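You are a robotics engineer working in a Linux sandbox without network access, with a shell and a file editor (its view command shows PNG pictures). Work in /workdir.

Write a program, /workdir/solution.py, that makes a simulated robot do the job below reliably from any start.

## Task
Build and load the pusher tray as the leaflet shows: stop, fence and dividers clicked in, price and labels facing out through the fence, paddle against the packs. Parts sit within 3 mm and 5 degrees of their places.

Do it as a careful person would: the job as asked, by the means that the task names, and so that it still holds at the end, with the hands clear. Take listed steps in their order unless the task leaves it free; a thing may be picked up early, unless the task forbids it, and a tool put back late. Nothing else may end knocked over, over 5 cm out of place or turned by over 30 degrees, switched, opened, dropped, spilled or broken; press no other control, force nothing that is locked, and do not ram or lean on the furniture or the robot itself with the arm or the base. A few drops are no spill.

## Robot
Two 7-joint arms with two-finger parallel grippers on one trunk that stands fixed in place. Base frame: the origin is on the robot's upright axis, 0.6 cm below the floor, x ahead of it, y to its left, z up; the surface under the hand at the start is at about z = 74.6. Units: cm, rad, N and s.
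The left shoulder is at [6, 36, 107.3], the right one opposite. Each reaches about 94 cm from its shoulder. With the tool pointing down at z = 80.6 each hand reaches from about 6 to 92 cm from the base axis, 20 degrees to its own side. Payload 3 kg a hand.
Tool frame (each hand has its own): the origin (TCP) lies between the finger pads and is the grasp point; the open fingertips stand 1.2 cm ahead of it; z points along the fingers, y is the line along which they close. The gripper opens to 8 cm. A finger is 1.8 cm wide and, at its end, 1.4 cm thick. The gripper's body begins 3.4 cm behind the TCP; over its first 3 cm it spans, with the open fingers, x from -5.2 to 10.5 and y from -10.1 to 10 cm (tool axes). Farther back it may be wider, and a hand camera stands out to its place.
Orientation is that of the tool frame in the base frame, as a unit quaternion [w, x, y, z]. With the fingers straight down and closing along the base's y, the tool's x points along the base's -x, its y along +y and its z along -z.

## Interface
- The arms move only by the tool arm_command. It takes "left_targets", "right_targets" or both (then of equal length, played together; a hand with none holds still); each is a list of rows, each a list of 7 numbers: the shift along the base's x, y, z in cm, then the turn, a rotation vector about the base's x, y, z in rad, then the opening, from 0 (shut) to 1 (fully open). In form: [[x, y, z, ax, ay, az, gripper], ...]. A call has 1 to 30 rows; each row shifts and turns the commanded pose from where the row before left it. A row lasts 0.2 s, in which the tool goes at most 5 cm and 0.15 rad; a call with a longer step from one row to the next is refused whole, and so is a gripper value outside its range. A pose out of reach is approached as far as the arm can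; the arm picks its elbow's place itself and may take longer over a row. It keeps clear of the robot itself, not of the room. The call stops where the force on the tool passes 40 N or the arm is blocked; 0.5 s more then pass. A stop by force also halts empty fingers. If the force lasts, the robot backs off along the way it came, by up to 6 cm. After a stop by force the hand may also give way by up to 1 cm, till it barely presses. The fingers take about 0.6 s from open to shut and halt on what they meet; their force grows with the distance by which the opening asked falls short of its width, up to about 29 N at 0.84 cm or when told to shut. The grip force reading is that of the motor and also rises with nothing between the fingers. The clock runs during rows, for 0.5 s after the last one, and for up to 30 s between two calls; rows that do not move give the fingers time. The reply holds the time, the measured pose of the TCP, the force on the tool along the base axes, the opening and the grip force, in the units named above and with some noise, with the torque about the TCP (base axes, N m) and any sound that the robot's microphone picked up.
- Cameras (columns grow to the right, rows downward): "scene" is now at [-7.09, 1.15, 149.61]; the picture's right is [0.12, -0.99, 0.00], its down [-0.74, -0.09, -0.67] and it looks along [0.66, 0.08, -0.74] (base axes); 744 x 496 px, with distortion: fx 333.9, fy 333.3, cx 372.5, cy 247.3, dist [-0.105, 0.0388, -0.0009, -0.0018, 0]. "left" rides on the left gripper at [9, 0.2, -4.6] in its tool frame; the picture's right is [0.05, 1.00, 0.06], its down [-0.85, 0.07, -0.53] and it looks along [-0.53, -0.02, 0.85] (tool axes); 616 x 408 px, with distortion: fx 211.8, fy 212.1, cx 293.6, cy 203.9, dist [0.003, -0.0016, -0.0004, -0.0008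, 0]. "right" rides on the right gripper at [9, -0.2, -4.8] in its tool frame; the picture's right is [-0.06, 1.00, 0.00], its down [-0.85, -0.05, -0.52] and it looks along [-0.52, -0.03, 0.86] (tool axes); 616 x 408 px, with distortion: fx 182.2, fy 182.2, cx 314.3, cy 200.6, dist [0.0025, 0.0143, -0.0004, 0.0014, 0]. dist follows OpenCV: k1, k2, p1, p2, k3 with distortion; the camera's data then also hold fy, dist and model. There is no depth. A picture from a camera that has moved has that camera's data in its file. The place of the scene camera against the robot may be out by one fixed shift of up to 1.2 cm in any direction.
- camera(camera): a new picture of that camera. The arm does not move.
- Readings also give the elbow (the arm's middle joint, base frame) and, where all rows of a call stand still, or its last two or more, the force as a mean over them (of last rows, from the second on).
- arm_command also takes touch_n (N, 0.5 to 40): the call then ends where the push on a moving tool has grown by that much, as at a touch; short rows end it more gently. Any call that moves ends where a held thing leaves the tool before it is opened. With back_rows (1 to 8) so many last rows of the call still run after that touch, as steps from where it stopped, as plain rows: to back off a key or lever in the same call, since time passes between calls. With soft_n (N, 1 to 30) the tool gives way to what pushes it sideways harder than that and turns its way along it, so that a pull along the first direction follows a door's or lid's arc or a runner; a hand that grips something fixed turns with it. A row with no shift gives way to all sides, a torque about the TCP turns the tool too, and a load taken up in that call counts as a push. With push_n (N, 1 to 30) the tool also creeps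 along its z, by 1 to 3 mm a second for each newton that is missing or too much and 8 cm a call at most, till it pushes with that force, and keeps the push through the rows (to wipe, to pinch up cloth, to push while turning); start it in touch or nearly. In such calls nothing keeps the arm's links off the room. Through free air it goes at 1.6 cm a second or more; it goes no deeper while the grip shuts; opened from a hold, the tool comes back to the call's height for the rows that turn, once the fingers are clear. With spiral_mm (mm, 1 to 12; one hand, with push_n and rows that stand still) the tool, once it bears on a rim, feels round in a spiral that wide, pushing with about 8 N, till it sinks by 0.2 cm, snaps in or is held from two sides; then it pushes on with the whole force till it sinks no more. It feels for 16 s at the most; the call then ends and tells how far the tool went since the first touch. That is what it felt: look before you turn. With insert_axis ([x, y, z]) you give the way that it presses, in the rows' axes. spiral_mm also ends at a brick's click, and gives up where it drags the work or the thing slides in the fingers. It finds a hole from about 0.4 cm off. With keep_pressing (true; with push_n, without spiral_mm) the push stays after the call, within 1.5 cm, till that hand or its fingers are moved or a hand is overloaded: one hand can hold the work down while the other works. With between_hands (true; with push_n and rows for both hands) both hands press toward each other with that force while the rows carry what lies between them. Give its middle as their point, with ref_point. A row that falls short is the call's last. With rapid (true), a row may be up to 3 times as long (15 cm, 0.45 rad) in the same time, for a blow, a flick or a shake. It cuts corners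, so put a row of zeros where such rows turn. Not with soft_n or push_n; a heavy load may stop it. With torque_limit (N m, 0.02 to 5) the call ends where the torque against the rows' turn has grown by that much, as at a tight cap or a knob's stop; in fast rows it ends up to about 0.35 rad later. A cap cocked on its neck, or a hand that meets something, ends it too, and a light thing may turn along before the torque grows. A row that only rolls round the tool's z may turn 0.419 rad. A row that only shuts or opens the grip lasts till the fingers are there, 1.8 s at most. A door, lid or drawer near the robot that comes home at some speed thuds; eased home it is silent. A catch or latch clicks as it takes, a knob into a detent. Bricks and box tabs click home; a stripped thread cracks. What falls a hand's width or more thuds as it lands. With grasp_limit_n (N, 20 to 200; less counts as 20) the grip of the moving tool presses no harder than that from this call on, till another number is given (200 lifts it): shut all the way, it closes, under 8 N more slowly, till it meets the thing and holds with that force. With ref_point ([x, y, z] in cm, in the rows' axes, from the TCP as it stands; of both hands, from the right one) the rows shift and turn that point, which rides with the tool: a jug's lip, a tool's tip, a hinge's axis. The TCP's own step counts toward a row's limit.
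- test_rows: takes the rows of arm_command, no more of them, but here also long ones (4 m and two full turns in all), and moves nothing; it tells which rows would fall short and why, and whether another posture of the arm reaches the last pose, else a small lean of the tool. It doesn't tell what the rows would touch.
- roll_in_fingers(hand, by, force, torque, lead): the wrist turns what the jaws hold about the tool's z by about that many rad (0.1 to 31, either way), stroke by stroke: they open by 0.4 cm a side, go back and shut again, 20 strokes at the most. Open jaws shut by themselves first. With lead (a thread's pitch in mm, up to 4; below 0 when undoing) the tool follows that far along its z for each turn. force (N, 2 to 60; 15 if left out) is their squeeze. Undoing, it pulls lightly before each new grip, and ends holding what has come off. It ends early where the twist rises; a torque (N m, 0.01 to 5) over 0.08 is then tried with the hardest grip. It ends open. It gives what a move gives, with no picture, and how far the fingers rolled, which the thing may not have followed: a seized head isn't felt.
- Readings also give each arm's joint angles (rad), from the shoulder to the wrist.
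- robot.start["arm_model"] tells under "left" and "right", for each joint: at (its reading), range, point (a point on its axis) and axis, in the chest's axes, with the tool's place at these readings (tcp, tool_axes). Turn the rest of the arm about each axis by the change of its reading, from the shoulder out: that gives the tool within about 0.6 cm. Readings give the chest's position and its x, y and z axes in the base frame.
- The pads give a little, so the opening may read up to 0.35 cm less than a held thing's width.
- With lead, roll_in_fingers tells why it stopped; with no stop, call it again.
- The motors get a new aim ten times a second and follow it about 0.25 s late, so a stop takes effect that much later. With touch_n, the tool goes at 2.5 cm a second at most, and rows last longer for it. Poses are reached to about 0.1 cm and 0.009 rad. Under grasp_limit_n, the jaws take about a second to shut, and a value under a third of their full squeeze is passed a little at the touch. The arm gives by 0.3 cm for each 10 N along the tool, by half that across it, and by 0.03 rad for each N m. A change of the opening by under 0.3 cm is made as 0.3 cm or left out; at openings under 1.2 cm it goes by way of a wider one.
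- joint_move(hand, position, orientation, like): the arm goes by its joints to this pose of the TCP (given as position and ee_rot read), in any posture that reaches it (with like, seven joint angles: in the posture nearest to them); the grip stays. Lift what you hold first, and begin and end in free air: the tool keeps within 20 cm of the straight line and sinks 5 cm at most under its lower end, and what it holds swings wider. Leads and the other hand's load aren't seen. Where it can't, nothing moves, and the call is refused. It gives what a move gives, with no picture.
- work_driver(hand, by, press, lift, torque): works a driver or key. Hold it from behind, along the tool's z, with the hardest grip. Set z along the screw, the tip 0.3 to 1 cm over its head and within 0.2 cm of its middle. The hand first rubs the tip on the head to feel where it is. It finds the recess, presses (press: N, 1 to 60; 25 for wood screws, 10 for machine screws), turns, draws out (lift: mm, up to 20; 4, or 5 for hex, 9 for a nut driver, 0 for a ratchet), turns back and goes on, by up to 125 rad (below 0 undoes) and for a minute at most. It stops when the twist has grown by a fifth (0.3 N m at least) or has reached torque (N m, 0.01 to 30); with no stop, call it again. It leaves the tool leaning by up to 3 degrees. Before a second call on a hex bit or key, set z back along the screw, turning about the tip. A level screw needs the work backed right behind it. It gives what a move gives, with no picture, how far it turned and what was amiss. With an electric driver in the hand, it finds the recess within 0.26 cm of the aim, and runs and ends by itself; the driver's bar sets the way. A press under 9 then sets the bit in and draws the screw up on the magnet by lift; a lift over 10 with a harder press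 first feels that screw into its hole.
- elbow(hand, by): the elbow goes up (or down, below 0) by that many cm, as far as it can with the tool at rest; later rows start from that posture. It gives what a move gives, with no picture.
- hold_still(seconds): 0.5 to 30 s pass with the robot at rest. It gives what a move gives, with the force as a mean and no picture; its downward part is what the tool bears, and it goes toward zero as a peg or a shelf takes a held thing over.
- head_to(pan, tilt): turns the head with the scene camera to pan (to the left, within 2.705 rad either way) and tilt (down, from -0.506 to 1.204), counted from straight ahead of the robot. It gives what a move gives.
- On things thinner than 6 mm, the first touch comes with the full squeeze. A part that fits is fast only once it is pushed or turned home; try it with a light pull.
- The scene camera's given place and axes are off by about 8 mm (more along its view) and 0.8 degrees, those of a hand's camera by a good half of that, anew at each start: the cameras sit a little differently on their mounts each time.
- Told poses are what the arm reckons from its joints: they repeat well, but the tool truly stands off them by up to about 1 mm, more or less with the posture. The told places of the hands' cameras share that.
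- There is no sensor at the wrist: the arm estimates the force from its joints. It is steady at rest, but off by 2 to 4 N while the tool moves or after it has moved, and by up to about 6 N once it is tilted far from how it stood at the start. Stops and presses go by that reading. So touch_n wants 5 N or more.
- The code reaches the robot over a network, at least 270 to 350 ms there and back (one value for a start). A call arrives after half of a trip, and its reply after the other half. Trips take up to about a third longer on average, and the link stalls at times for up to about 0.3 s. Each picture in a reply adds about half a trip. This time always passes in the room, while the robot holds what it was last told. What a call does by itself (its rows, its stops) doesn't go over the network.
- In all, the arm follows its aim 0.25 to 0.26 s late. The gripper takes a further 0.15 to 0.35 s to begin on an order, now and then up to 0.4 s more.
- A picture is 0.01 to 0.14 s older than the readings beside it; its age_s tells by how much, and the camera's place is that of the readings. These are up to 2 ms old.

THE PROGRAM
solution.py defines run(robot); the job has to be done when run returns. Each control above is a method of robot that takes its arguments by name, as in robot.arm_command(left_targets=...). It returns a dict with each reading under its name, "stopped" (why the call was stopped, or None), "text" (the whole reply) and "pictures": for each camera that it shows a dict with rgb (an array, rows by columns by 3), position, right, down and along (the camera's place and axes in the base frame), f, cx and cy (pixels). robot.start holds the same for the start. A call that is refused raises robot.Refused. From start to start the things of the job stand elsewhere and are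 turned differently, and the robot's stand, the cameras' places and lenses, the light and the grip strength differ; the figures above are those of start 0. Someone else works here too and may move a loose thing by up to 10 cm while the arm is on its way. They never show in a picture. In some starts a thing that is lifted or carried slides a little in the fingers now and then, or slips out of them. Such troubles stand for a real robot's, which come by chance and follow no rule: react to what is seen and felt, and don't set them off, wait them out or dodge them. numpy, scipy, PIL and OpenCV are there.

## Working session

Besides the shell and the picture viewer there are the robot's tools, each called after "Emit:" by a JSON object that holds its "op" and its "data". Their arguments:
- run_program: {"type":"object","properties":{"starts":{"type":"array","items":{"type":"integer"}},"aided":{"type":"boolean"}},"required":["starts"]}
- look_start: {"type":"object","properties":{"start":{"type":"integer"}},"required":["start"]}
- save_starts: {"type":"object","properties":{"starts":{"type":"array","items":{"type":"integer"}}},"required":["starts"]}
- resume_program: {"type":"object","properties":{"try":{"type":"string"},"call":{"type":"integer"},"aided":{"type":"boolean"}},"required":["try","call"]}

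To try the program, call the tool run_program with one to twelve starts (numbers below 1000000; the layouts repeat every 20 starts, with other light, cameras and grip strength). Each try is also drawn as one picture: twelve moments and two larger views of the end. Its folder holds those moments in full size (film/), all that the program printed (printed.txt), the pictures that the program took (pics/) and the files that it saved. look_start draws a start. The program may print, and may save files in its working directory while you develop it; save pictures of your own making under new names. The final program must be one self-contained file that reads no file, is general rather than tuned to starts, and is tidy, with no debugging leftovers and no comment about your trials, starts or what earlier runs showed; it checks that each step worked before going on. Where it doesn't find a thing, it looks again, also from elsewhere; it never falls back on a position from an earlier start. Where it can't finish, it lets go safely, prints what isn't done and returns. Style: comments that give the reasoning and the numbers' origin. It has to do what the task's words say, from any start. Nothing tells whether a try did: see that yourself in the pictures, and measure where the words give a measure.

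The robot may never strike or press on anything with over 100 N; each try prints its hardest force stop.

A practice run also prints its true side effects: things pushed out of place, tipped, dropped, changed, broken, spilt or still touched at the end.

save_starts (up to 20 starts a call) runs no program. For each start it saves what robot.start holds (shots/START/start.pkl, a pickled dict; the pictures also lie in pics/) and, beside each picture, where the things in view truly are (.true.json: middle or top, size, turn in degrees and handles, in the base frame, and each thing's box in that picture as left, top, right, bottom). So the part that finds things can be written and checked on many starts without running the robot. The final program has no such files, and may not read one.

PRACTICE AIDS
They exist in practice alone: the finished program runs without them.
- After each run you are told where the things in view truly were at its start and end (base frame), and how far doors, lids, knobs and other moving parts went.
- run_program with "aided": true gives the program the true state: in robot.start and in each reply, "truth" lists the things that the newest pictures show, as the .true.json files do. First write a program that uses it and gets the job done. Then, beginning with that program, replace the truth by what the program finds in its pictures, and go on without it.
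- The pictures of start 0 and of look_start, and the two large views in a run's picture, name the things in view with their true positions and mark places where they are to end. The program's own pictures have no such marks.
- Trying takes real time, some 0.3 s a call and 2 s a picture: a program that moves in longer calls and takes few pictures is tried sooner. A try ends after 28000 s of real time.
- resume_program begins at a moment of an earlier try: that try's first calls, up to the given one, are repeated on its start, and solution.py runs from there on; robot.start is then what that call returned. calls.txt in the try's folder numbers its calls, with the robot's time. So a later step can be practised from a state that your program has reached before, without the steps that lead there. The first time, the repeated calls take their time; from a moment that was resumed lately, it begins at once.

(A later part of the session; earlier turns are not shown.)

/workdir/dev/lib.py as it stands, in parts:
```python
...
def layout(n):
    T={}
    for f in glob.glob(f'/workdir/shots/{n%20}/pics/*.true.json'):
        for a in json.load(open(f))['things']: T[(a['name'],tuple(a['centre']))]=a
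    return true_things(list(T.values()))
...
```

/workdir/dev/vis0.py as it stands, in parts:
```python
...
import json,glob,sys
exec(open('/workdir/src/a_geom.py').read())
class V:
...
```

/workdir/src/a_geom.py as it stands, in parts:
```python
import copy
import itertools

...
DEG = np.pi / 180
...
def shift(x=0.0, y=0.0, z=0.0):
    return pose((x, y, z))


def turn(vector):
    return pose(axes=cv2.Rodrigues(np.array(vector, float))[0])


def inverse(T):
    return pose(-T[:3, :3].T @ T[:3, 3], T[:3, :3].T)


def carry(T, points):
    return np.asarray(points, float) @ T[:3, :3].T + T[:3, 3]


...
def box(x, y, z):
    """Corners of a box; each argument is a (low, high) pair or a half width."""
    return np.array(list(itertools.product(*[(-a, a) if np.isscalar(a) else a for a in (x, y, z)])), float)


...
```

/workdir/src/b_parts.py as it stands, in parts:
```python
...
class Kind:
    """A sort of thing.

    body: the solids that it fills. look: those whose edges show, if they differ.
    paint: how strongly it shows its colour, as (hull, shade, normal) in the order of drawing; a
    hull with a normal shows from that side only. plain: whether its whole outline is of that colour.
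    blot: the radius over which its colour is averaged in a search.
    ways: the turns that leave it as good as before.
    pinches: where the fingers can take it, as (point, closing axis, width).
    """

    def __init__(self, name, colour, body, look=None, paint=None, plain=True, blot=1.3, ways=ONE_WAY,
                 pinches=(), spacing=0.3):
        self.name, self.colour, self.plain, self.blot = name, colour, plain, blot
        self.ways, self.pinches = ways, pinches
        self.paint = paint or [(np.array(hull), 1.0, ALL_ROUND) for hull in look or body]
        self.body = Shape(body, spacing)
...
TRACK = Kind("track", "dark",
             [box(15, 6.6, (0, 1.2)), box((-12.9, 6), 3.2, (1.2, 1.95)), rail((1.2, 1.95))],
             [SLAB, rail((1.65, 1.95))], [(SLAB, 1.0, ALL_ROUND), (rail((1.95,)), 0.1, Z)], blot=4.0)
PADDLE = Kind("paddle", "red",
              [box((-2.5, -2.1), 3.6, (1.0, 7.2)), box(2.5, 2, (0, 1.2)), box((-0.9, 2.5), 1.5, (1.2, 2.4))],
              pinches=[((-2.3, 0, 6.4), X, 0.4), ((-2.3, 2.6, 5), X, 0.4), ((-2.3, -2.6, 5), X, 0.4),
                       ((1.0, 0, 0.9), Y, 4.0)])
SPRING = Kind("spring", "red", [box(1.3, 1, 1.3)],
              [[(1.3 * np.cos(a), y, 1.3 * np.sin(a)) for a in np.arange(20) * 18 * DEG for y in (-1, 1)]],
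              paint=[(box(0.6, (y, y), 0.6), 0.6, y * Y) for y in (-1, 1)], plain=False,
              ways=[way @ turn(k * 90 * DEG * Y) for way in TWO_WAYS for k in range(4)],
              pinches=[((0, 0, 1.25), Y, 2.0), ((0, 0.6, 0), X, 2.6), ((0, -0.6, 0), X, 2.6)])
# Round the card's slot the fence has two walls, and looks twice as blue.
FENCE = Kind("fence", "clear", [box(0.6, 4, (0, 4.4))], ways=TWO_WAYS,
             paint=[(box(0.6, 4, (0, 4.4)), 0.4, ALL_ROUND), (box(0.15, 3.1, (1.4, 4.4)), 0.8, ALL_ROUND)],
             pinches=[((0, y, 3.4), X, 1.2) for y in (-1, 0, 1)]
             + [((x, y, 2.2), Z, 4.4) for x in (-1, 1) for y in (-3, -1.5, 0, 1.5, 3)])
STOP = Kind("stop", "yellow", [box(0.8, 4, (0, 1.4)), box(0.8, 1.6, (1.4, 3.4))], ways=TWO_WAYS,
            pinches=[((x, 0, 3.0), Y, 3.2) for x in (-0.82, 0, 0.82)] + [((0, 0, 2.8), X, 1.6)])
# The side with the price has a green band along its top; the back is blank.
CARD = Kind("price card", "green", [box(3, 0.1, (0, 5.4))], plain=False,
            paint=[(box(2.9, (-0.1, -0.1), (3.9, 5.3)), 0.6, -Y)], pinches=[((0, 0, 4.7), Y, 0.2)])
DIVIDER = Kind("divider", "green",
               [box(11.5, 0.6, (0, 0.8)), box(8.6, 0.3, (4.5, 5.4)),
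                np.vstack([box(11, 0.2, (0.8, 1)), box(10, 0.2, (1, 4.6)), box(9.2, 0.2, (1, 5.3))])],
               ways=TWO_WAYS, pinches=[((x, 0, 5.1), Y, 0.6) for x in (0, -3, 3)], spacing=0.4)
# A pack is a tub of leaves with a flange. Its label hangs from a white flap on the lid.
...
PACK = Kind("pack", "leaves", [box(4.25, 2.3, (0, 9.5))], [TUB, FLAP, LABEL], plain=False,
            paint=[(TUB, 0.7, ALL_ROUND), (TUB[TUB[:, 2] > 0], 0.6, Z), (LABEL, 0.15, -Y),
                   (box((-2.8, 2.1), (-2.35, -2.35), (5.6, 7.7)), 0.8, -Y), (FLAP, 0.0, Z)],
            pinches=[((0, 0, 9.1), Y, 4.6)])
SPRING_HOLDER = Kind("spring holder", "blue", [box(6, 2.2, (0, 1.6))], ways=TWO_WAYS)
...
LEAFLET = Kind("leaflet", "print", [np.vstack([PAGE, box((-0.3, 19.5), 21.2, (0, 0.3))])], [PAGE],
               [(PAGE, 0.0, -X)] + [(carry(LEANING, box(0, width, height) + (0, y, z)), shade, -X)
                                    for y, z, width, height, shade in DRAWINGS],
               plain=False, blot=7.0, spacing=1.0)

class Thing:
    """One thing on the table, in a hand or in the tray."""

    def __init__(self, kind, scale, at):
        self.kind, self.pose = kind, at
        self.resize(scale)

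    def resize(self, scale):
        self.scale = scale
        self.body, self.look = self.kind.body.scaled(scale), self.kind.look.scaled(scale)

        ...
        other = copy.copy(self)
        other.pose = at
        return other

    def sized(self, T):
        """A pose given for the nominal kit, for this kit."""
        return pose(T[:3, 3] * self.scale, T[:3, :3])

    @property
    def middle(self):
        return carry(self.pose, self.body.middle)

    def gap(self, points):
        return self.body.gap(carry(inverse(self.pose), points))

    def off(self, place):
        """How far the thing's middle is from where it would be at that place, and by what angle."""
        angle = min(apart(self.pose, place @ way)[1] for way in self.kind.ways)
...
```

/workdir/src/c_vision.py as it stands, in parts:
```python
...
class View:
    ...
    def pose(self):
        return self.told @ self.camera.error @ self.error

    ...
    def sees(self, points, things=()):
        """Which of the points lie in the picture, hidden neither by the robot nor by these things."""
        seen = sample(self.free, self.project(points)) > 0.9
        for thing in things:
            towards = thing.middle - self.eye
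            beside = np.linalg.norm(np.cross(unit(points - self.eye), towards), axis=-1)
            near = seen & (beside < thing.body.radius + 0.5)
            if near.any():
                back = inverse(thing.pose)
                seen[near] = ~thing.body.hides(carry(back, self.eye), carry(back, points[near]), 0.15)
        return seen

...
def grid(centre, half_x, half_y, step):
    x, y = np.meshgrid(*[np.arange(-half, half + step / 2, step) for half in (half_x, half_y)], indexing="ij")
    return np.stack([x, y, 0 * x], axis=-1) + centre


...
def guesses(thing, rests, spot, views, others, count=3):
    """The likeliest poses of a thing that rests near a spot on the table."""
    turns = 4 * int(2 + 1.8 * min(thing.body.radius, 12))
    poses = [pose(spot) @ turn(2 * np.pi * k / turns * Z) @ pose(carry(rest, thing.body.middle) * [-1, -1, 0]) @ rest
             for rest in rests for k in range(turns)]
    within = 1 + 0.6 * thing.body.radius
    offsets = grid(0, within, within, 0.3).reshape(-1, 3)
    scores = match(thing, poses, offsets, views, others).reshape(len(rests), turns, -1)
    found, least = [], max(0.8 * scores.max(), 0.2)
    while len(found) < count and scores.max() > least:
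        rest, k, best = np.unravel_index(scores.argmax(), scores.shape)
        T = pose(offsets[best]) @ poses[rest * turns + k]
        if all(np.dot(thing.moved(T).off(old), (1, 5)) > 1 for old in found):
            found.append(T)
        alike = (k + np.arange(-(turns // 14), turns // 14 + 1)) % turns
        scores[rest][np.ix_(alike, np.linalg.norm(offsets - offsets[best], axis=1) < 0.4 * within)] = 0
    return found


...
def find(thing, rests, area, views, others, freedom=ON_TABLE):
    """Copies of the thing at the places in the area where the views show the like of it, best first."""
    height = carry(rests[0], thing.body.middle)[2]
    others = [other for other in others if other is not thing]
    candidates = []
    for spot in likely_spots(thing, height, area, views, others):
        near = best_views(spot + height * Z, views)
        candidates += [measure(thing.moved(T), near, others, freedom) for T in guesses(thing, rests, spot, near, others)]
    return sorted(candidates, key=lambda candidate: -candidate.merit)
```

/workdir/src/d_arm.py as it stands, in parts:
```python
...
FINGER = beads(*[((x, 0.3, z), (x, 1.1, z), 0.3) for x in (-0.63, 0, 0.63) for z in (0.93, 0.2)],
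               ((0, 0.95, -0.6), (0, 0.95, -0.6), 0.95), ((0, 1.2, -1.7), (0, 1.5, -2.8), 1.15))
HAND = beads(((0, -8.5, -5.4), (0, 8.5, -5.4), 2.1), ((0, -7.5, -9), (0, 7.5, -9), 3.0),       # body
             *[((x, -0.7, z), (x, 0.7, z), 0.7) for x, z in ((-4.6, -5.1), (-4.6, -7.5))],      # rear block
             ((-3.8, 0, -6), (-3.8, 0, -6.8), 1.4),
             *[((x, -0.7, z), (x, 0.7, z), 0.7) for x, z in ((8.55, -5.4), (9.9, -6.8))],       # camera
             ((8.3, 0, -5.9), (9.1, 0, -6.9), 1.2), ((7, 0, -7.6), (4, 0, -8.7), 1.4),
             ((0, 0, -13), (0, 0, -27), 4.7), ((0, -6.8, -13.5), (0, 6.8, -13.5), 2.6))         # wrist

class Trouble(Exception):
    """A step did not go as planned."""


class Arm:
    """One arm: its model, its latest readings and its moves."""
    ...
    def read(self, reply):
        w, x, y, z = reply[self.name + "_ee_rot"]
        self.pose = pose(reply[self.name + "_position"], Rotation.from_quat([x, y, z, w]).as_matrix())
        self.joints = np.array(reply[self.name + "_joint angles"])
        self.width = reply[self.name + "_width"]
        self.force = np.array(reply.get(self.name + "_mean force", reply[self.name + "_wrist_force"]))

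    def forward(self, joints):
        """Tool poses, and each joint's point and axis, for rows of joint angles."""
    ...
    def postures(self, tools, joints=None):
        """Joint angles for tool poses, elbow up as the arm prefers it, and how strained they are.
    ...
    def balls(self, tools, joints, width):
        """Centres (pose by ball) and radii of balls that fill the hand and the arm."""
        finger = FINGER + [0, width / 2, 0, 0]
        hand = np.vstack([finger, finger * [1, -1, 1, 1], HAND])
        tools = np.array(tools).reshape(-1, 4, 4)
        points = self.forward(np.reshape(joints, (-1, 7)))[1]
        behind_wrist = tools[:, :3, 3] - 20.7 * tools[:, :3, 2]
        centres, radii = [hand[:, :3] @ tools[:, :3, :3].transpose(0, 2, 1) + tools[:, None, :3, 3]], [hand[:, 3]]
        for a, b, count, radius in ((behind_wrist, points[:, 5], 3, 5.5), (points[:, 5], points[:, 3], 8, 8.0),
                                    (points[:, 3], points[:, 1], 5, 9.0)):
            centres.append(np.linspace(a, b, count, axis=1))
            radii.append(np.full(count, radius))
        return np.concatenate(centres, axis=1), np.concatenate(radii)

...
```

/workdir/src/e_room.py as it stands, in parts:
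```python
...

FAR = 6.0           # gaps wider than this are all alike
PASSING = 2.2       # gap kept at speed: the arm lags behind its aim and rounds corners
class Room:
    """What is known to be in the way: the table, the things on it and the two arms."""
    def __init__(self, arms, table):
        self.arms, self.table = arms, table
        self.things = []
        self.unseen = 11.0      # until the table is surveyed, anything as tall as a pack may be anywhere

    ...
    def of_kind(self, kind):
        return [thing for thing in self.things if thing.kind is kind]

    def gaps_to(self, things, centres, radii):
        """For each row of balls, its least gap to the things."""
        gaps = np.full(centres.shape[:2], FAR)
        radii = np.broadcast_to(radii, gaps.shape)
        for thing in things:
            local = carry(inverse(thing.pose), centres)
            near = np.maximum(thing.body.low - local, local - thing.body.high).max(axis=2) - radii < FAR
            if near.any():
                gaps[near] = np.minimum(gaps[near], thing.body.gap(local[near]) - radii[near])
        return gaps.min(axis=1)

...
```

View /workdir/tmp/m.png

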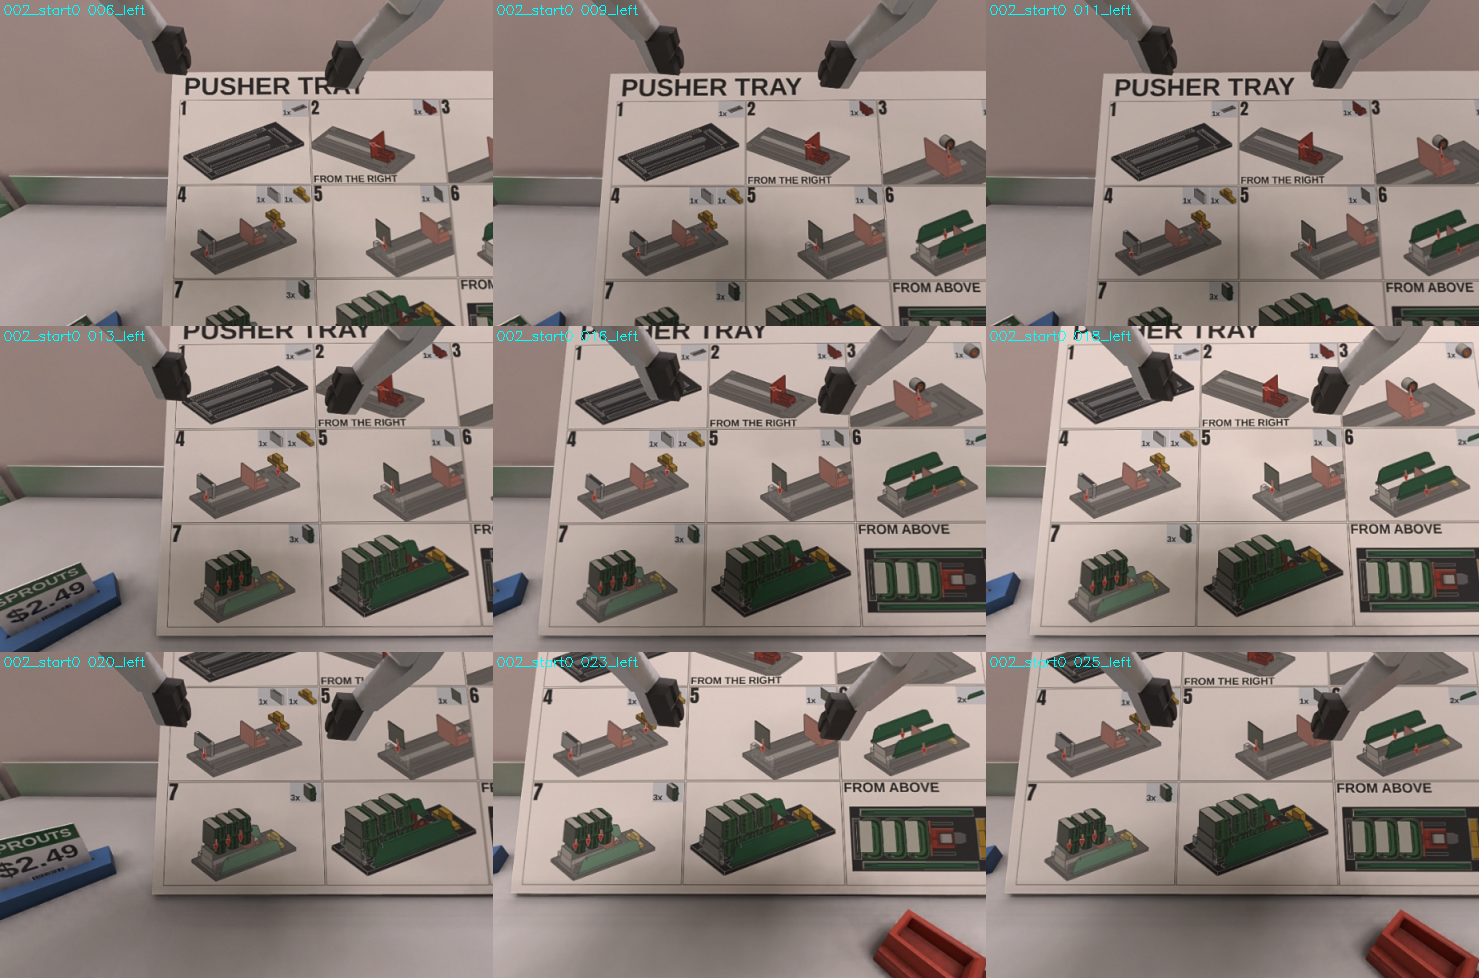

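```bash
cd /workdir && cut -c1-170 runs/005_start1/printed.txt | head -62; python - <<'E'
import pickle
log=pickle.load(open('/workdir/runs/008_start100/log.pkl','rb'))
for n,kw,r in log:
    if n=='camera' and kw['camera']=='left':
        print({k:v for k,v in r['pictures']['left'].items()}); print(last['left_position'],last['left_ee_rot'],[k for k in last]); break
    if n=='arm_command': last=r
E
```

```text
above r 2.1 err [-0.01  0.1   0.02] [ 0.   0.3 -0. ] F [0.0, -0.1, 0.5] w 2.85 0.1  
settle r 3.1 err [-0.    0.06  0.  ] [ 0.   0.3 -0.1] F [0.2, -1.3, 0.1] w 2.85 0.1  {'left_mean force': [1.51, -0.77, -2.58], 'right_mean force': [0.14, -1.28, 0.13]}
settle r 4.2 err [0.01 0.06 0.  ] [ 0.   0.3 -0.1] F [0.2, -1.3, 0.2] w 2.85 0.0  {'left_mean force': [1.53, -0.78, -2.57], 'right_mean force': [0.12, -1.24, 0.13]}
down r 5.8 err [ 0.03  0.07 -0.06] [ 0.   0.3 -0.1] F [0.1, -1.2, 0.6] w 2.85 0.2  
shut r 7.2 err [0.03 0.05 0.03] [-0.1 -0.  -0.3] F [-0.1, -1.5, 2.8] w 0.39 37.8  {'left_mean force': [1.76, 1.46, -1.67], 'right_mean force': [-0.1, -1.45, 1.8]}
lift r 9.1 err [-0.02  0.06 -0.  ] [ 0.   0.3 -0.1] F [0.1, -0.7, -0.9] w 0.39 38.2  
over r 11.0 err [-0.09 -0.02 -0.03] [-0.2  0.1 -0.2] F [0.4, -1.3, -0.2] w 0.39 38.2  
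 r 12.3 err [0.01 0.1  0.27] [-0.2 -0.2 -0.1] F [-0.4, -1.8, 9.6] w 0.39 37.9  
touch r 14.4 err [0.02 0.12 0.86] [-0.2  0.1 -0.1] F [-0.5, -0.7, 1.7] w 0.39 37.8 stopped in row 4 (right hand): the force on the tool changed by as much as was asked; t
settle r 15.4 err [ 0.   -0.01  0.  ] [0. 0. 0.] F [-0.4, -0.6, 1.2] w 0.39 37.6  {'left_mean force': [0.81, 0.4, -1.92], 'right_mean force': [-0.44, -0.59, 1.41]}
ease r 16.6 err [-0.    0.07  0.55] [ 0.5 -0.3  0. ] F [-1.9, -1.9, 14.5] w 0.39 37.9  
slide r 18.4 err [ 0.14 -0.08  0.62] [ 0.  -0.5  0. ] F [-0.6, -5.1, 15.4] w 0.39 38.3  
slide r 20.2 err [ 0.13 -0.09  0.62] [-0.5 -0.6 -0.1] F [1.2, -5.6, 13.6] w 0.39 38.2  
slide r 22.1 err [ 0.19 -0.12  0.59] [-0.5 -0.6 -0.1] F [0.2, -6.1, 14.8] w 0.39 37.3  
slide r 24.0 err [ 0.13 -0.11  0.62] [-0.5 -0.6 -0.1] F [1.1, -4.5, 13.1] w 0.39 38.1  
 r 26.7 err [ 0.12 -0.15  0.66] [-0.6 -0.6 -0.1] F [1.4, -2.7, 0.9] w 2.81 0.1  {'left_mean force': [2.91, 1.07, -2.72], 'right_mean force': [1.38, -2.62, 0.78]}
 r 28.0 err [-0.07  0.02  0.  ] [ 0.3  0.  -0.1] F [-0.5, -0.8, -0.1] w 2.81 0.1  
 r 31.7 err [-0.06  0.07  0.02] [0.2 0.  0.4] F [0.3, -0.6, -0.3] w 3.98 0.0  
spring r 33.3 err [-0.09  0.07  0.06] [0.1 0.2 0.1] F [1.1, -1.8, 1.2] w 3.98 0.1  
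shut r 35.0 err [-0.08  0.07  0.08] [0.1 0.2 0.1] F [0.6, -1.7, 1.0] w 1.87 38.0  {'left_mean force': [1.18, 0.37, -0.76], 'right_mean force': [0.81, -1.61, 1.02]}
 r 36.6 err [-0.1   0.07  0.08] [0.2 0.3 0.1] F [0.2, -1.8, 0.5] w 1.87 38.1  
 r 39.7 err [-0.02 -0.09  0.05] [0.2 0.3 0.2] F [0.1, -0.8, -0.6] w 1.87 38.0  
 r 41.9 err [0.02 0.09 0.02] [0.2 0.3 0.2] F [-1.1, -1.2, 0.1] w 1.87 38.1  
seat r 44.2 err [0.01 0.08 1.4 ] [0.3 0.2 0.2] F [-0.2, -1.5, 0.0] w 1.87 38.3 stopped in row 5 (right hand): the force on the tool changed by as much as was asked; the c
 r 45.5 err [ 0.   -0.01  0.  ] [0. 0. 0.] F [-0.2, -1.4, -0.5] w 3.2 0.1  {'left_mean force': [1.79, 0.65, -1.59], 'right_mean force': [-0.11, -1.48, -0.38]}
 r 47.1 err [-0.08 -0.01 -0.05] [0. 0. 0.] F [-0.3, -0.9, -0.5] w 3.2 0.1  
 r 50.5 err [ 0.07  0.06 -0.02] [-0.4 -0.2 -0.2] F [3.3, -1.7, 0.8] w 5.58 0.0  
stop r 52.3 err [0.11 0.17 0.27] [-0.4 -0.  -0.1] F [1.9, -0.2, 11.1] w 5.58 0.1  
shut r 54.2 err [0.09 0.11 0.08] [-0.3 -0.1 -0.2] F [4.0, -2.2, 7.7] w 3.04 38.1  {'left_mean force': [1.32, -0.27, -1.18], 'right_mean force': [3.19, -1.57, 8.7]}
 r 55.9 err [-0.01  0.02 -0.01] [-0.1  0.2 -0.3] F [1.9, -0.4, 0.8] w 3.04 37.1  
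 r 59.6 err [ 0.03  0.03 -0.08] [-0.3 -0.  -0. ] F [-2.3, -2.0, -1.1] w 3.04 38.1  
 r 61.2 err [ 0.03  0.03 -0.07] [-0.   0.   0.1] F [-2.0, -1.5, -1.1] w 3.04 37.5  
in r 64.8 err [ 0.03 -0.01  0.74] [0.1 0.1 0. ] F [-2.0, -1.7, -0.6] w 3.04 37.8 stopped in row 9 (right hand): the force on the tool changed by as much as was asked; the
 r 66.8 err [0.01 0.   0.  ] [0. 0. 0.] F [-2.1, -1.4, -1.2] w 5.66 0.2  {'left_mean force': [1.35, -0.47, -1.91], 'right_mean force': [-1.97, -1.36, -1.01]}
 r 68.6 err [-0.12  0.03 -0.11] [-0.1 -0.1 -0. ] F [-1.3, -1.3, -1.2] w 5.66 0.0  
 r 70.7 err [-0.07 -0.01  0.01] [-0.3 -0.   0.1] F [0.4, -1.8, 1.1] w 0.0 29.2  
touch r 74.2 err [0.02 0.04 0.61] [-0.2 -0.1  0.1] F [-0.1, -0.9, 1.1] w 0.0 29.4 stopped in row 11 (right hand): the force on the tool changed by as much as was asked; t
press r 75.4 err [-0.03  0.01  0.14] [0. 0. 0.] F [-0.2, -2.4, 4.6] w 0.0 29.6  
press r 76.4 err [ 0.   -0.02  0.28] [ 0.2  0.  -0.1] F [-1.4, -1.4, 7.9] w 0.0 29.7  
press r 77.5 err [0.   0.01 0.43] [ 0.1 -0.2 -0.1] F [-0.5, -2.6, 10.3] w 0.0 29.3  
press r 78.5 err [0.03 0.   0.57] [ 0.3 -0.2 -0.1] F [-1.7, -1.8, 15.2] w 0.0 29.6  
press r 79.6 err [0.03 0.03 0.71] [ 0.  -0.2 -0.1] F [-2.8, -4.1, 18.6] w 0.0 29.9  
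press r 80.7 err [-0.01  0.    0.78] [ 0.2 -0.1 -0.1] F [-3.7, -4.9, 20.9] w 0.0 30.0  {'heard': 'snap'}
 r 82.5 err [-0.06 -0.12 -0.02] [0.2 0.  0. ] F [0.2, -1.5, 0.0] w 7.96 0.0  
 r 84.8 err [-0.11  0.01 -0.05] [0.3 0.  0. ] F [0.1, -0.7, 0.2] w 7.96 0.0  
 l 88.9 err [ 0.02 -0.02 -0.03] [-0.1  0.1 -0.1] F [0.9, -1.2, -1.1] w 2.42 0.0  
 l 90.9 err [ 0.03  0.01 -0.03] [-0.1  0.1 -0.1] F [1.3, -1.2, -2.0] w 2.42 0.1  
shut l 93.2 err [-0.   -0.08 -0.05] [-0.1  0.1 -0.1] F [1.6, 0.9, -1.9] w 0.59 37.9  {'left_mean force': [0.67, -0.92, -2.17], 'right_mean force': [1.0, -0.19, 0.62]}
 l 95.0 err [-0.01 -0.08 -0.02] [ 0.   0.2 -0. ] F [1.4, 0.3, -2.2] w 0.59 37.9  
 l 97.0 err [ 0.05 -0.13 -0.02] [-0.2  0.1 -0.1] F [1.2, -0.4, -2.6] w 0.59 37.5  
 l 98.8 err [ 0.01 -0.12 -0.01] [-0.2  0.1 -0.1] F [2.7, -0.8, -1.7] w 0.59 38.1  
in l 101.8 err [0.03 0.01 0.72] [-0.3  0.1 -0.1] F [-0.6, 2.2, -0.9] w 0.59 38.2 stopped in row 8 (left hand): the force on the tool changed by as much as was asked; the 
press l 102.9 err [ 0.01 -0.04  0.13] [-0.2 -0.1  0. ] F [0.0, 2.7, 1.1] w 0.59 37.8  
press l 104.0 err [ 0.   -0.03  0.21] [-0.5 -0.2  0. ] F [0.7, 2.6, 2.3] w 0.59 38.2  
press l 105.0 err [ 0.02 -0.05  0.1 ] [ 0.2 -0.1  0.1] F [0.3, 0.9, 0.3] w 0.59 38.1  
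press l 106.0 err [ 0.01 -0.07  0.25] [ 0.2 -0.1  0.1] F [0.3, 1.0, 2.8] w 0.59 38.2  
press l 107.1 err [ 0.02 -0.08  0.39] [ 0.2 -0.1  0.1] F [-1.0, 2.4, 7.8] w 0.59 38.4  
press l 108.1 err [ 0.02 -0.08  0.53] [ 0.2 -0.1  0.1] F [-1.8, 3.6, 10.5] w 0.59 37.4  
 l 110.0 err [ 0.   -0.07  0.55] [ 0.2 -0.1  0.1] F [1.2, -0.5, -2.3] w 2.42 0.0  {'left_mean force': [1.1, -0.41, -1.96], 'right_mean force': [-0.06, -1.01, 0.51]}
 l 111.5 err [-0.04 -0.05 -0.01] [ 0.3 -0.3  0.1] F [0.2, -1.2, -2.0] w 2.42 0.0  
 l 114.8 err [-0.05  0.02 -0.  ] [ 0.3 -0.2  0.2] F [1.0, -0.7, -2.7] w 7.96 0.1  
 l 116.7 err [-0.04 -0.03 -0.06] [ 0.3 -0.2  0.2] F [0.6, 0.5, -2.0] w 7.96 0.1  
{'position': array([ 60.03,  14.77, 101.58]), 'right': array([0.9997, 0.0222, 0.0034]), 'down': array([ 0.0175, -0.8638,  0.5036]), 'along': array([ 0.0142, -0.5034, -0.8639]), 'f': 188.7, 'cx': 316.1, 'cy': 206.3, 'fy': 189.4, 'dist': array([-0.0341,  0.0207, -0.0005, -0.0004,  0.    ]), 'model': 'radial', 'age_s': 0.048}
[60.99, 5.59, 96.56] [-0.008, 0.661, 0.751, -0.006] ['stopped', 'text', 'time', 'left_position', 'left_ee_rot', 'left_wrist_force', 'left_mean force', 'left_ft_torque', 'left_width', 'left_grip_force', 'left_joint angles', 'left_elbow', 'right_position', 'right_ee_rot', 'right_wrist_force', 'right_mean force', 'right_ft_torque', 'right_width', 'right_grip_force', 'right_joint angles', 'right_elbow', "left joints allow a turn about the tool's z of", 'chest position', 'chest axes', 'head pan, tilt', 'truth', 'pictures']
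```

```bash
cd /workdir && python - <<'E'
import re
p='src/b_parts.py'; s=open(p).read()
s=s.replace("pinches: where the fingers can take it, as (point, closing axis, width).","pinches: where the fingers can take it, as (point, closing axis, width, cost).")
s=s.replace("""pinches=[((-2.3, 0, 6.4), X, 0.4), ((-2.3, 2.6, 5), X, 0.4), ((-2.3, -2.6, 5), X, 0.4),
                       ((1.0, 0, 0.9), Y, 4.0)])""","""pinches=[((-2.3, 0, 6.2), X, 0.4, 0), ((-2.3, 2.6, 5.5), X, 0.4, 1), ((-2.3, -2.6, 5.5), X, 0.4, 1),
                       ((1.5, 0, 2.75), Y, 3.0, 0.5), ((1.5, 0, 1.6), Y, 4.0, 1)])""")
s=s.replace("pinches=[((0, 0, 1.25), Y, 2.0), ((0, 0.6, 0), X, 2.6), ((0, -0.6, 0), X, 2.6)])","pinches=[((0, 0, 1.35), Y, 2.0, 0), ((0, 0.7, 0), X, 2.6, 1), ((0, -0.7, 0), X, 2.6, 1)])")
s=s.replace("""pinches=[((0, y, 3.4), X, 1.2) for y in (-1, 0, 1)]
             + [((x, y, 2.2), Z, 4.4) for x in (-1, 1) for y in (-3, -1.5, 0, 1.5, 3)])""","""pinches=[((0, y, 3.2), X, 1.2, 0.1 * abs(y)) for y in (-1.5, 0, 1.5)]
             + [((x, y, 2.2), Z, 4.4, 0.02 * abs(y)) for x in (-1.1, 1.1) for y in (-3, -1.5, 0, 1.5, 3)])""")
s=s.replace("pinches=[((x, 0, 3.0), Y, 3.2) for x in (-0.82, 0, 0.82)] + [((0, 0, 2.8), X, 1.6)])","pinches=[((x, 0, 3.1), Y, 3.2, 0) for x in (-0.9, 0, 0.9)] + [((0, 0, 2.8), X, 1.6, 0)])")
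s=s.replace("pinches=[((0, 0, 4.7), Y, 0.2)])","pinches=[((0, 0, 4.7), Y, 0.2, 0)])")
s=s.replace("pinches=[((x, 0, 5.1), Y, 0.6) for x in (0, -3, 3)]","pinches=[((x, 0, 5.1), Y, 0.6, 0.2 * abs(x)) for x in (0, -3, 3)]")
s=s.replace("pinches=[((0, 0, 9.1), Y, 4.6)])","pinches=[((0, 0, 9.2), Y, 4.6, 0)])")
open(p,'w').write(s)

p='src/d_arm.py'; s=open(p).read()
s=s.replace('''class Trouble(Exception):''','''def hand_balls(tools, width):
    """Centres (pose by ball) and radii of the balls of a hand, open by one width or one for each pose."""
    balls = np.vstack([FINGER, FINGER * [1, -1, 1, 1], HAND])
    outward = np.repeat([0.5, -0.5, 0], [len(FINGER), len(FINGER), len(HAND)])[:, None] * Y
    tools = np.reshape(tools, (-1, 4, 4))
    centres = balls[:, :3] + np.reshape(width, (-1, 1, 1)) * outward
    return centres @ tools[:, :3, :3].transpose(0, 2, 1) + tools[:, None, :3, 3], balls[:, 3]


class Trouble(Exception):''')
old=s[s.index('        """Centres (pose by ball) and radii of balls that fill the hand and the arm."""'):s.index("        for a, b, count, radius in")]
s=s.replace(old,'''        """Centres (pose by ball) and radii of balls that fill the hand and the arm."""
        tools = np.reshape(tools, (-1, 4, 4))
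        points = self.forward(np.reshape(joints, (-1, 7)))[1]
        behind_wrist = tools[:, :3, 3] - 20.7 * tools[:, :3, 2]
        centres, radii = [[part] for part in hand_balls(tools, width)]
''')
open(p,'w').write(s)
E
cat > src/f_plan.py <<'E'
# ---------------------------------------------------------------------------------------------
# Choosing grasps. A thing that lies on the wrong face, or within the wrong arm's reach, is set
# down on the way and taken anew.
# ---------------------------------------------------------------------------------------------

SLACK = 0.6         # least room between open fingers and a thing, both sides together
REGRASP = 4.0       # cost of one more stop on the way; a barely usable grasp costs about as much

Move = collections.namedtuple("Move", "arm hold width start place final")


class Grasps:
    """Tool poses in a thing's frame, each with the width between the fingers and a cost."""

    def __init__(self, rows):
        self.tools, self.widths, self.costs = map(np.array, zip(*rows))


def pinches_of(thing):
    """Each pinch of the thing, from all round its closing axis, as far as the thing leaves room."""
    pad = np.array([(x, 0, z) for x in np.linspace(-0.8, 0.8, 7) for z in np.linspace(-0.4, 1.1, 7)])
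    for point, axis, width, cost in thing.kind.pinches:
        width, ahead = width * thing.scale, np.roll(axis, 1)
        tools = [thing.sized(pose(point, np.c_[np.cross(y, ahead), y, ahead])) @ turn(angle * Y)
                 for y in (axis, -axis) for angle in np.arange(0, 360, 5) * DEG]
        centres, radii = hand_balls(tools, width + 0.2)
        for tool, gap in zip(tools, (thing.body.gap(centres) - radii).min(axis=1)):
            covered = (thing.body.gap(carry(tool, pad + (width / 2 - 0.05) * Y)) < 0).mean() if gap > 0.03 else 0
            if covered > 0.3:
                yield tool, width, cost + (1 - covered) ** 2


def grasp_costs(room, thing, grasps, places, wanted=True):
    """Cost of each grasp (place by arm by grasp) with the thing at each place; infinite where it can't be."""
    tools = np.array(places)[:, None] @ grasps.tools
    costs = np.full((len(places), 2, len(grasps.tools)), np.inf)
    # The hand comes and leaves straight from above, so the fingers have to close level.
    lean = np.arccos(np.clip(-tools[..., 2, 2], -1, 1))
    place, grasp = np.nonzero(wanted & (lean < 78 * DEG) & (abs(tools[..., 2, 1]) < 0.35))
    centres, radii = hand_balls(tools[place, grasp], grasps.widths[grasp] + SLACK)
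    over_table = (centres[..., 2] - radii).min(axis=1) - room.table
    usable = over_table > 0.1
    gaps = np.zeros(len(place))
    gaps[usable] = room.gaps_to([t for t in room.things if t is not thing], centres[usable], radii)
    usable &= gaps > 0.05
    place, grasp, gaps, over_table = place[usable], grasp[usable], gaps[usable], over_table[usable]
    base = grasps.costs[grasp] + lean[place, grasp] ** 2 + 0.3 / (gaps + 0.1) + 0.1 / over_table
    for number, arm in enumerate(room.arms if len(place) else ()):
        joints, strain = arm.postures(tools[place, grasp])
        links, sizes = arm.balls(tools[place, grasp], joints, 0)
        links, sizes = links[:, len(radii):], sizes[len(radii):]
        clear = np.minimum(room.gaps_to(room.things, links, sizes), (links[..., 2] - sizes).min(axis=1) - room.table) > 1
        # What went wrong once is not tried again while there is another way.
        for T in arm.shunned:
            strain += 3 * (np.linalg.norm((tools[place, grasp] - T) * [4, 4, 4, 1], axis=(1, 2)) < 1.2)
        costs[place, number, grasp] = np.where(clear, base + 1.5 * strain, np.inf)
    return costs


def plan(room, thing, goal):
    """The next move on the cheapest way that takes the thing to the goal; with no goal, on to the table."""
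    holder = room.holder(thing)
    rows = list(pinches_of(thing))
    grasps = Grasps(rows + [(inverse(holder.hold), holder.width, 0)] if holder else rows)
    starts = [thing.pose @ way for way in thing.kind.ways]
    if holder:
        take = np.full((1, 2, len(grasps.tools)), np.inf)
        take[0, room.arms.index(holder), -1] = 0
    else:
        take = grasp_costs(room, thing, grasps, starts)
    places = goals = room.resting_places(thing) if goal is None else [goal @ way for way in thing.kind.ways]
    onward = put = grasp_costs(room, thing, grasps, goals)
    at_ends = np.isfinite(np.concatenate([take, put])).any(axis=(0, 1))
    # A single stop needs only the grasps that work at either end; more stops need them all.
    for stops, wanted in ((1, at_ends), (3, True)):
        if goal is None or (take.min(axis=0) + onward.min(axis=0)).min() < (stops + 1) * REGRASP + 2 * (stops - 1):
            break
        rests = room.resting_places(thing)
        there = grasp_costs(room, thing, grasps, rests, wanted)
        places, onward = goals + rests, put
        for _ in range(stops):
            remaining = (there + onward.min(axis=0)).min(axis=(1, 2)) + REGRASP
            onward = np.concatenate([put, there + remaining[:, None, None]])
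    total = take.min(axis=0) + onward.min(axis=0)
    if np.isinf(total.min()):
        raise Trouble(f"found no way to move the {thing.kind.name}")
    arm, grasp = np.unravel_index(total.argmin(), total.shape)
    place = onward[:, arm, grasp].argmin()
    plan.cost = (total.min(), take[:, arm, grasp].min(), put.min())  # DEV
    return Move(room.arms[arm], inverse(grasps.tools[grasp]), grasps.widths[grasp],
                starts[take[:, arm, grasp].argmin()], places[place], place < len(goals))
E
python - <<'E'
p='/workdir/src/e_room.py'; s=open(p).read()
s=s.replace('''        self.unseen = 11.0 ''','''        self.footing = None     # points of the table top on which things were seen to stand
        self.unseen = 11.0 ''')
s=s.replace('''    def gaps_to(self''','''    def holder(self, thing):
        return next((arm for arm in self.arms if arm.load is thing), None)

    def resting_places(self, thing):
        """Poses in which the thing can be left on free spots of the table.

        The table's edges are not known, but it surely lies between the things that stood on it.
        """
        spots = grid(self.footing.mean(axis=0), 40, 60, 1.5).reshape(-1, 3)
        sides = ConvexHull(self.footing[:, :2]).equations
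        spots = spots[(spots[:, :2] @ sides[:, :2].T + sides[:, 2]).max(axis=1) < -min(thing.body.radius, 5)]
        others = [t for t in self.things if t is not thing]
        room = np.min([t.gap(spots) for t in others], axis=0)
        # A flat card can't be picked up again, nor a pack that lies on its face.
        rests = [] if thing.kind is CARD else thing.kind.rests[:1 if thing.kind in (PACK, DIVIDER, PADDLE) else 3]
        places = []
        for _ in range(10):
            spot = spots[room.argmax()]
            room[np.linalg.norm(spots - spot, axis=1) < 11] = 0
            places += [thing.resting(rest, spot, angle) for rest in rests for angle in np.arange(0, 360, 30) * DEG]
        points = np.reshape([carry(T, thing.body.points[::5]) for T in places], (-1, len(thing.body.points[::5]), 3))
        return [T for T, gap in zip(places, self.gaps_to(others, points, 0)) if gap > 2]

    def gaps_to(self''')
s=s.replace('''        for thing in things:
            local = carry(inverse(thing.pose), centres)
            near = np.maximum(thing.body.low - local, local - thing.body.high).max(axis=2) - radii < FAR
            if near.any():
                gaps[near] = np.minimum(gaps[near], thing.body.gap(local[near]) - radii[near])
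''','''        x, y, z = np.moveaxis(centres, 2, 0).copy()
        within = radii + FAR
        for thing in things:
            corners = carry(thing.pose, thing.body.corners)
            middle, half = (corners.max(axis=0) + corners.min(axis=0)) / 2, np.ptp(corners, axis=0) / 2
            near = np.nonzero((abs(x - middle[0]) - half[0] < within) & (abs(y - middle[1]) - half[1] < within)
                              & (z - middle[2] - half[2] < within))
            gaps[near] = np.minimum(gaps[near], thing.gap(centres[near]) - radii[near])
''')
s=s.replace("FAR = 6.0 ","FAR = 4.0 ")
open(p,'w').write(s)
p='/workdir/src/b_parts.py'; s=open(p).read()
s=s.replace('''    @property
    def middle(self):''','''    def resting(self, rest, spot, angle):
        """Its pose in one of its ways to rest, turned by that angle, with its middle over the spot."""
        rest = self.sized(rest)
        return pose(spot) @ turn(angle * Z) @ pose(carry(rest, self.body.middle) * [-1, -1, 0]) @ rest

    @property
    def middle(self):''')
s=s.replace('''

class Thing:''','''
# Behind the leaflet the table ends at a wall, of which the arms keep clear unseen.
WALL = Kind("wall", "print", [box((0, 20), 150, (0, 120))], spacing=50)

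# Where the leaflet puts each part, in the track's frame: x runs from the fence to the rear.
FACING_OUT = turn(-90 * DEG * Z)
SLAB_TOP, SOCKET_FLOOR, LANE_FLOOR = 1.2, 0.6, 1.95
PADDLE_ENTRY = shift(11.7, 0, SLAB_TOP)     # 0.7 behind the rail's end
PADDLE_SEAT = shift(3.47, 0, SLAB_TOP)
SPRING_IN_PADDLE = shift(0.85, 0, 2.5)
FENCE_SEAT, STOP_SEAT = shift(-13.8, 0, SOCKET_FLOOR), shift(11.8, 0, SOCKET_FLOOR)
CARD_SEAT = FENCE_SEAT @ shift(z=1.4) @ FACING_OUT
DIVIDER_SEATS = [shift(-1.2, y, SOCKET_FLOOR) for y in (5.4, -5.4)]
PACK_SEATS = [shift(x, 0, LANE_FLOOR) @ FACING_OUT for x in (-10.8, -6.07, -1.33)]
# While the packs go in, the paddle and the rear pack stand this far back, which is within the
# 3 mm allowed and leaves the middle pack 2 mm on either side.
STAND_BACK = shift(0.22)


class Thing:''')
open(p,'w').write(s)
p='/workdir/src/c_vision.py'; s=open(p).read()
s=s.replace('''    poses = [pose(spot) @ turn(2 * np.pi * k / turns * Z) @ pose(carry(rest, thing.body.middle) * [-1, -1, 0]) @ rest
             for rest in rests for k in range(turns)]''','''    poses = [thing.resting(rest, spot, 2 * np.pi * k / turns) for rest in rests for k in range(turns)]''')
s=s.replace("height = carry(rests[0], thing.body.middle)[2]","height = carry(thing.sized(rests[0]), thing.body.middle)[2]")
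open(p,'w').write(s)
p='/workdir/src/a_geom.py'; s=open(p).read()
s=s.replace("import copy\n","import collections\nimport copy\n")
open(p,'w').write(s)
E
cat > tmp/t7.py <<'E'
exec(open('/workdir/dev/lib.py').read())
from multiprocessing import Pool
def one(n):
    class R: start=pickle.load(open(f'/workdir/shots/{n}/start.pkl','rb'))
    arms=[Arm(R,a,None) for a in('left','right')]
    for a in arms: a.shunned=[]
    things,s,z=layout(n); room=Room(arms,z); room.things=things; room.unseen=0
    tr=room.of_kind(TRACK)[0]
    if not room.of_kind(LEAFLET): things.append(Thing(LEAFLET,1,pose(tr.pose[:3,3]+21*X)))
    room.footing=np.vstack([carry(t.pose,t.body.corners) for t in things]); room.footing[:,2]=z
    things.append(Thing(WALL,1,shift(room.footing[:,0].max()+6,0,z)))
    out='%2d s%.2f'%(n,s); t0=time.time()
    pk=room.of_kind(PACK); dv=room.of_kind(DIVIDER); one=lambda k:room.of_kind(k)[0]
    for th,seat,after in [(one(PADDLE),PADDLE_ENTRY,STAND_BACK@PADDLE_SEAT),(one(SPRING),STAND_BACK@PADDLE_SEAT@SPRING_IN_PADDLE,None),(one(FENCE),FENCE_SEAT,None),(one(STOP),STOP_SEAT,None),(one(CARD),CARD_SEAT,None),(dv[0],DIVIDER_SEATS[0],None),(dv[1],DIVIDER_SEATS[1],None),(pk[0],PACK_SEATS[0],None),(pk[1],STAND_BACK@PACK_SEATS[2],None),(pk[2],shift(z=1.9)@PACK_SEATS[1],PACK_SEATS[1]),(one(PADDLE),PADDLE_SEAT,None)]:
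        out+=' '+th.kind.name[-6:][:3]+':'
        for i in range(5):
            try: m=plan(room,th,tr.pose@tr.sized(seat))
            except Trouble: out+='FAIL'; break
            ln=[np.degrees(np.arccos(np.clip(-(T@inverse(m.hold))[2,2],-1,1))) for T in(m.start,m.place)]
            out+=m.arm.name[0].upper()+('%.0f'%plan.cost[0] if i==0 else '')+('(%.0f,%.0f)'%tuple(ln) if max(ln)>8 else ''); th.pose=m.place
            if m.final: break
        th.pose=tr.pose@tr.sized(seat if after is None else after)
    return out+' %.0fs'%(time.time()-t0)
cv2.setNumThreads(0)
with Pool(2) as p:
    for o in p.imap(one,[int(a) for a in sys.argv[1:]] or range(20)): print(o)
E
OMP_NUM_THREADS=1 timeout 550 python tmp/t7.py
```

```text
 0 s0.98 pad:R0 spr:R2 fen:R10(35,55)R(55,35) sto:R9R(50,40) e c:L1 ivi:R1 ivi:R1 pac:L0 pac:L0 pac:L1(10,10) pad:R3(20,20) 4s
 1 s0.97 pad:R0 spr:L2 fen:L10(35,55)L(45,45) sto:R4(50,40) e c:R1 ivi:L1 ivi:L1 pac:L0 pac:L0 pac:L1 pad:L3(30,30) 2s
 2 s0.98 pad:L0 spr:R2 fen:R12(15,75)R(70,20) sto:R12(30,30)R(55,35) e c:R1 ivi:L1 ivi:L1 pac:L0 pac:L0 pac:L1 pad:R4(20,20) 4smultiprocessing.pool.RemoteTraceback: 
"""
Traceback (most recent call last):
  File "/workdir/tmp/t7.py", line 17, in one
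    try: m=plan(room,th,tr.pose@tr.sized(seat))
           ~~~~^^^^^^^^^^^^^^^^^^^^^^^^^^^^^^^^
  File "/workdir/src/f_plan.py", line 79, in plan
    there = grasp_costs(room, thing, grasps, rests, wanted)
  File "/workdir/src/f_plan.py", line 35, in grasp_costs
    tools = np.array(places)[:, None] @ grasps.tools
            ~~~~~~~~~~~~~~~~~~~~~~~~~~^~~~~~~~~~~~~~
ValueError: matmul: Input operand 1 has a mismatch in its core dimension 0, with gufunc signature (n?,k),(k,m?)->(n?,m?) (size 4 is different from 1)
"""

The above exception was the direct cause of the following exception:

Traceback (most recent call last):
  File "/workdir/tmp/t7.py", line 26, in <module>
    for o in p.imap(one,[int(a) for a in sys.argv[1:]] or range(20)): print(o)
             ~~~~~~^^^^^^^^^^^^^^^^^^^^^^^^^^^^^^^^^^^^^^^^^^^^^^^^^
ValueError: matmul: Input operand 1 has a mismatch in its core dimension 0, with gufunc signature (n?,k),(k,m?)->(n?,m?) (size 4 is different from 1)
```

```bash
cd /workdir && sed -i 's/tools = np.array(places)\[:, None\] @ grasps.tools/tools = np.reshape(places, (-1, 1, 4, 4)) @ grasps.tools/' src/f_plan.py && OMP_NUM_THREADS=1 timeout 550 python tmp/t7.py
```

```text
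 0 s0.98 pad:R0 spr:R2 fen:R10(35,55)R(55,35) sto:R9R(50,40) e c:L1 ivi:R1 ivi:R1 pac:L0 pac:L0 pac:L1(10,10) pad:R3(20,20) 4s
 1 s0.97 pad:R0 spr:L2 fen:L10(35,55)L(45,45) sto:R4(50,40) e c:R1 ivi:L1 ivi:L1 pac:L0 pac:L0 pac:L1 pad:L3(30,30) 2s
 2 s0.98 pad:L0 spr:R2 fen:R12(15,75)R(70,20) sto:R12(30,30)R(55,35) e c:R1 ivi:L1 ivi:L1 pac:L0 pac:L0 pac:L1 pad:R4(20,20) 4s
 3 s1.07 pad:R1(10,10) spr:L4(40,40) fen:R15(25,65)R(60,30) sto:R7(35,55)R e c:FAIL ivi:R1 ivi:R1(10,10) pac:L2(35,35) pac:L0 pac:R1 pad:L3(20,20) 5s
 4 s1.07 pad:L0 spr:L1 fen:R10(25,65)R(65,25) sto:R12R(50,40)R e c:L1 ivi:R1 ivi:L1 pac:L0 pac:L0 pac:R1 pad:R4(15,15) 4s
 5 s1.02 pad:R0 spr:R3(30,30) fen:R10(35,55)L(45,45) sto:R3(20,70) e c:FAIL ivi:R1 ivi:L1 pac:R0 pac:R0 pac:L1 pad:R3(20,20) 4s
 6 s1.07 pad:R0 spr:FAIL fen:R9(35,55)R(65,25) sto:R3(50,40) e c:FAIL ivi:L1 ivi:R1(15,15) pac:L0 pac:L0 pac:L1 pad:R3(20,20) 5s
 7 s1.03 pad:R0 spr:L2 fen:R10(35,55)R(70,20) sto:R7(20,70) e c:L1 ivi:L1 ivi:L1 pac:L0 pac:R0 pac:L1 pad:L4(30,30) 3s
 8 s0.94 pad:L0 spr:L2 fen:R9(30,60)L(35,55) sto:L5(30,60) e c:L1 ivi:R1 ivi:R2(25,25) pac:L0 pac:L0 pac:L1 pad:L3(25,25) 4s
 9 s1.06 pad:L0 spr:L1 fen:R10(35,55)L(70,20) sto:R7(30,60)R e c:FAIL ivi:R1 ivi:R1 pac:L0 pac:L0 pac:R1 pad:L3(20,20) 3s
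10 s0.95 pad:L0 spr:R7(55,55) fen:L9(50,40)L(50,40) sto:R4(50,40) e c:L1 ivi:L1 ivi:R1 pac:R0 pac:L0 pac:L1 pad:L3(25,25) 6s
11 s1.04 pad:L0 spr:L1 fen:R10(25,65)R(55,35) sto:R11R(35,55) e c:R1 ivi:R1 ivi:L1 pac:L0 pac:L0 pac:L1 pad:R3(20,20) 3s
12 s0.99 pad:R0 spr:R2 fen:R11(35,55)L(65,25) sto:R5(20,70) e c:L4 ivi:L1 ivi:R1(10,10) pac:L0 pac:L0 pac:L1 pad:R3(20,20) 3s
13 s0.94 pad:L0 spr:L2 fen:R10(50,40)R(65,25) sto:R11(25,25)R(50,40) e c:L1 ivi:R1(10,10) ivi:L1 pac:L0 pac:L0 pac:R1 pad:L3(25,25) 4s
14 s1.04 pad:L0 spr:R3(10,10) fen:R12(30,60)L(45,45) sto:R6(45,45) e c:FAIL ivi:L1 ivi:L1 pac:L0 pac:R0 pac:L1 pad:R3(20,20) 4s
15 s1.06 pad:L0 spr:L1 fen:L9(35,55)L(45,45) sto:R3(55,35) e c:L1 ivi:R1 ivi:L1 pac:R0 pac:L2(20,20) pac:L1 pad:R3(20,20) 3s
16 s0.99 pad:L0 spr:R2 fen:R10(25,65)R(70,20) sto:FAIL e c:L1 ivi:L1(10,10) ivi:R1(10,10) pac:R0 pac:R0 pac:L1 pad:R3(20,20) 5s
17 s0.96 pad:L5(15,15)R spr:FAIL fen:L11(45,45)R(55,35) sto:R7(50,40)R e c:R1 ivi:R1 ivi:R1 pac:R0 pac:L1(20,20) pac:L2(25,25) pad:L5(30,30) 6s
18 s1.00 pad:R0(10,10) spr:FAIL fen:R13(35,55)R(65,25) sto:L20(15,15)RR(30,60)R(25,25) e c:FAIL ivi:R1 ivi:R1 pac:R0 pac:R0 pac:L3(25,25) pad:L10(35,35) 8s
19 s1.05 pad:R0 spr:R2 fen:FAIL sto:R3(50,40) e c:L1 ivi:L1 ivi:L1 pac:L0 pac:L0 pac:L1 pad:R3(20,20) 6s
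```

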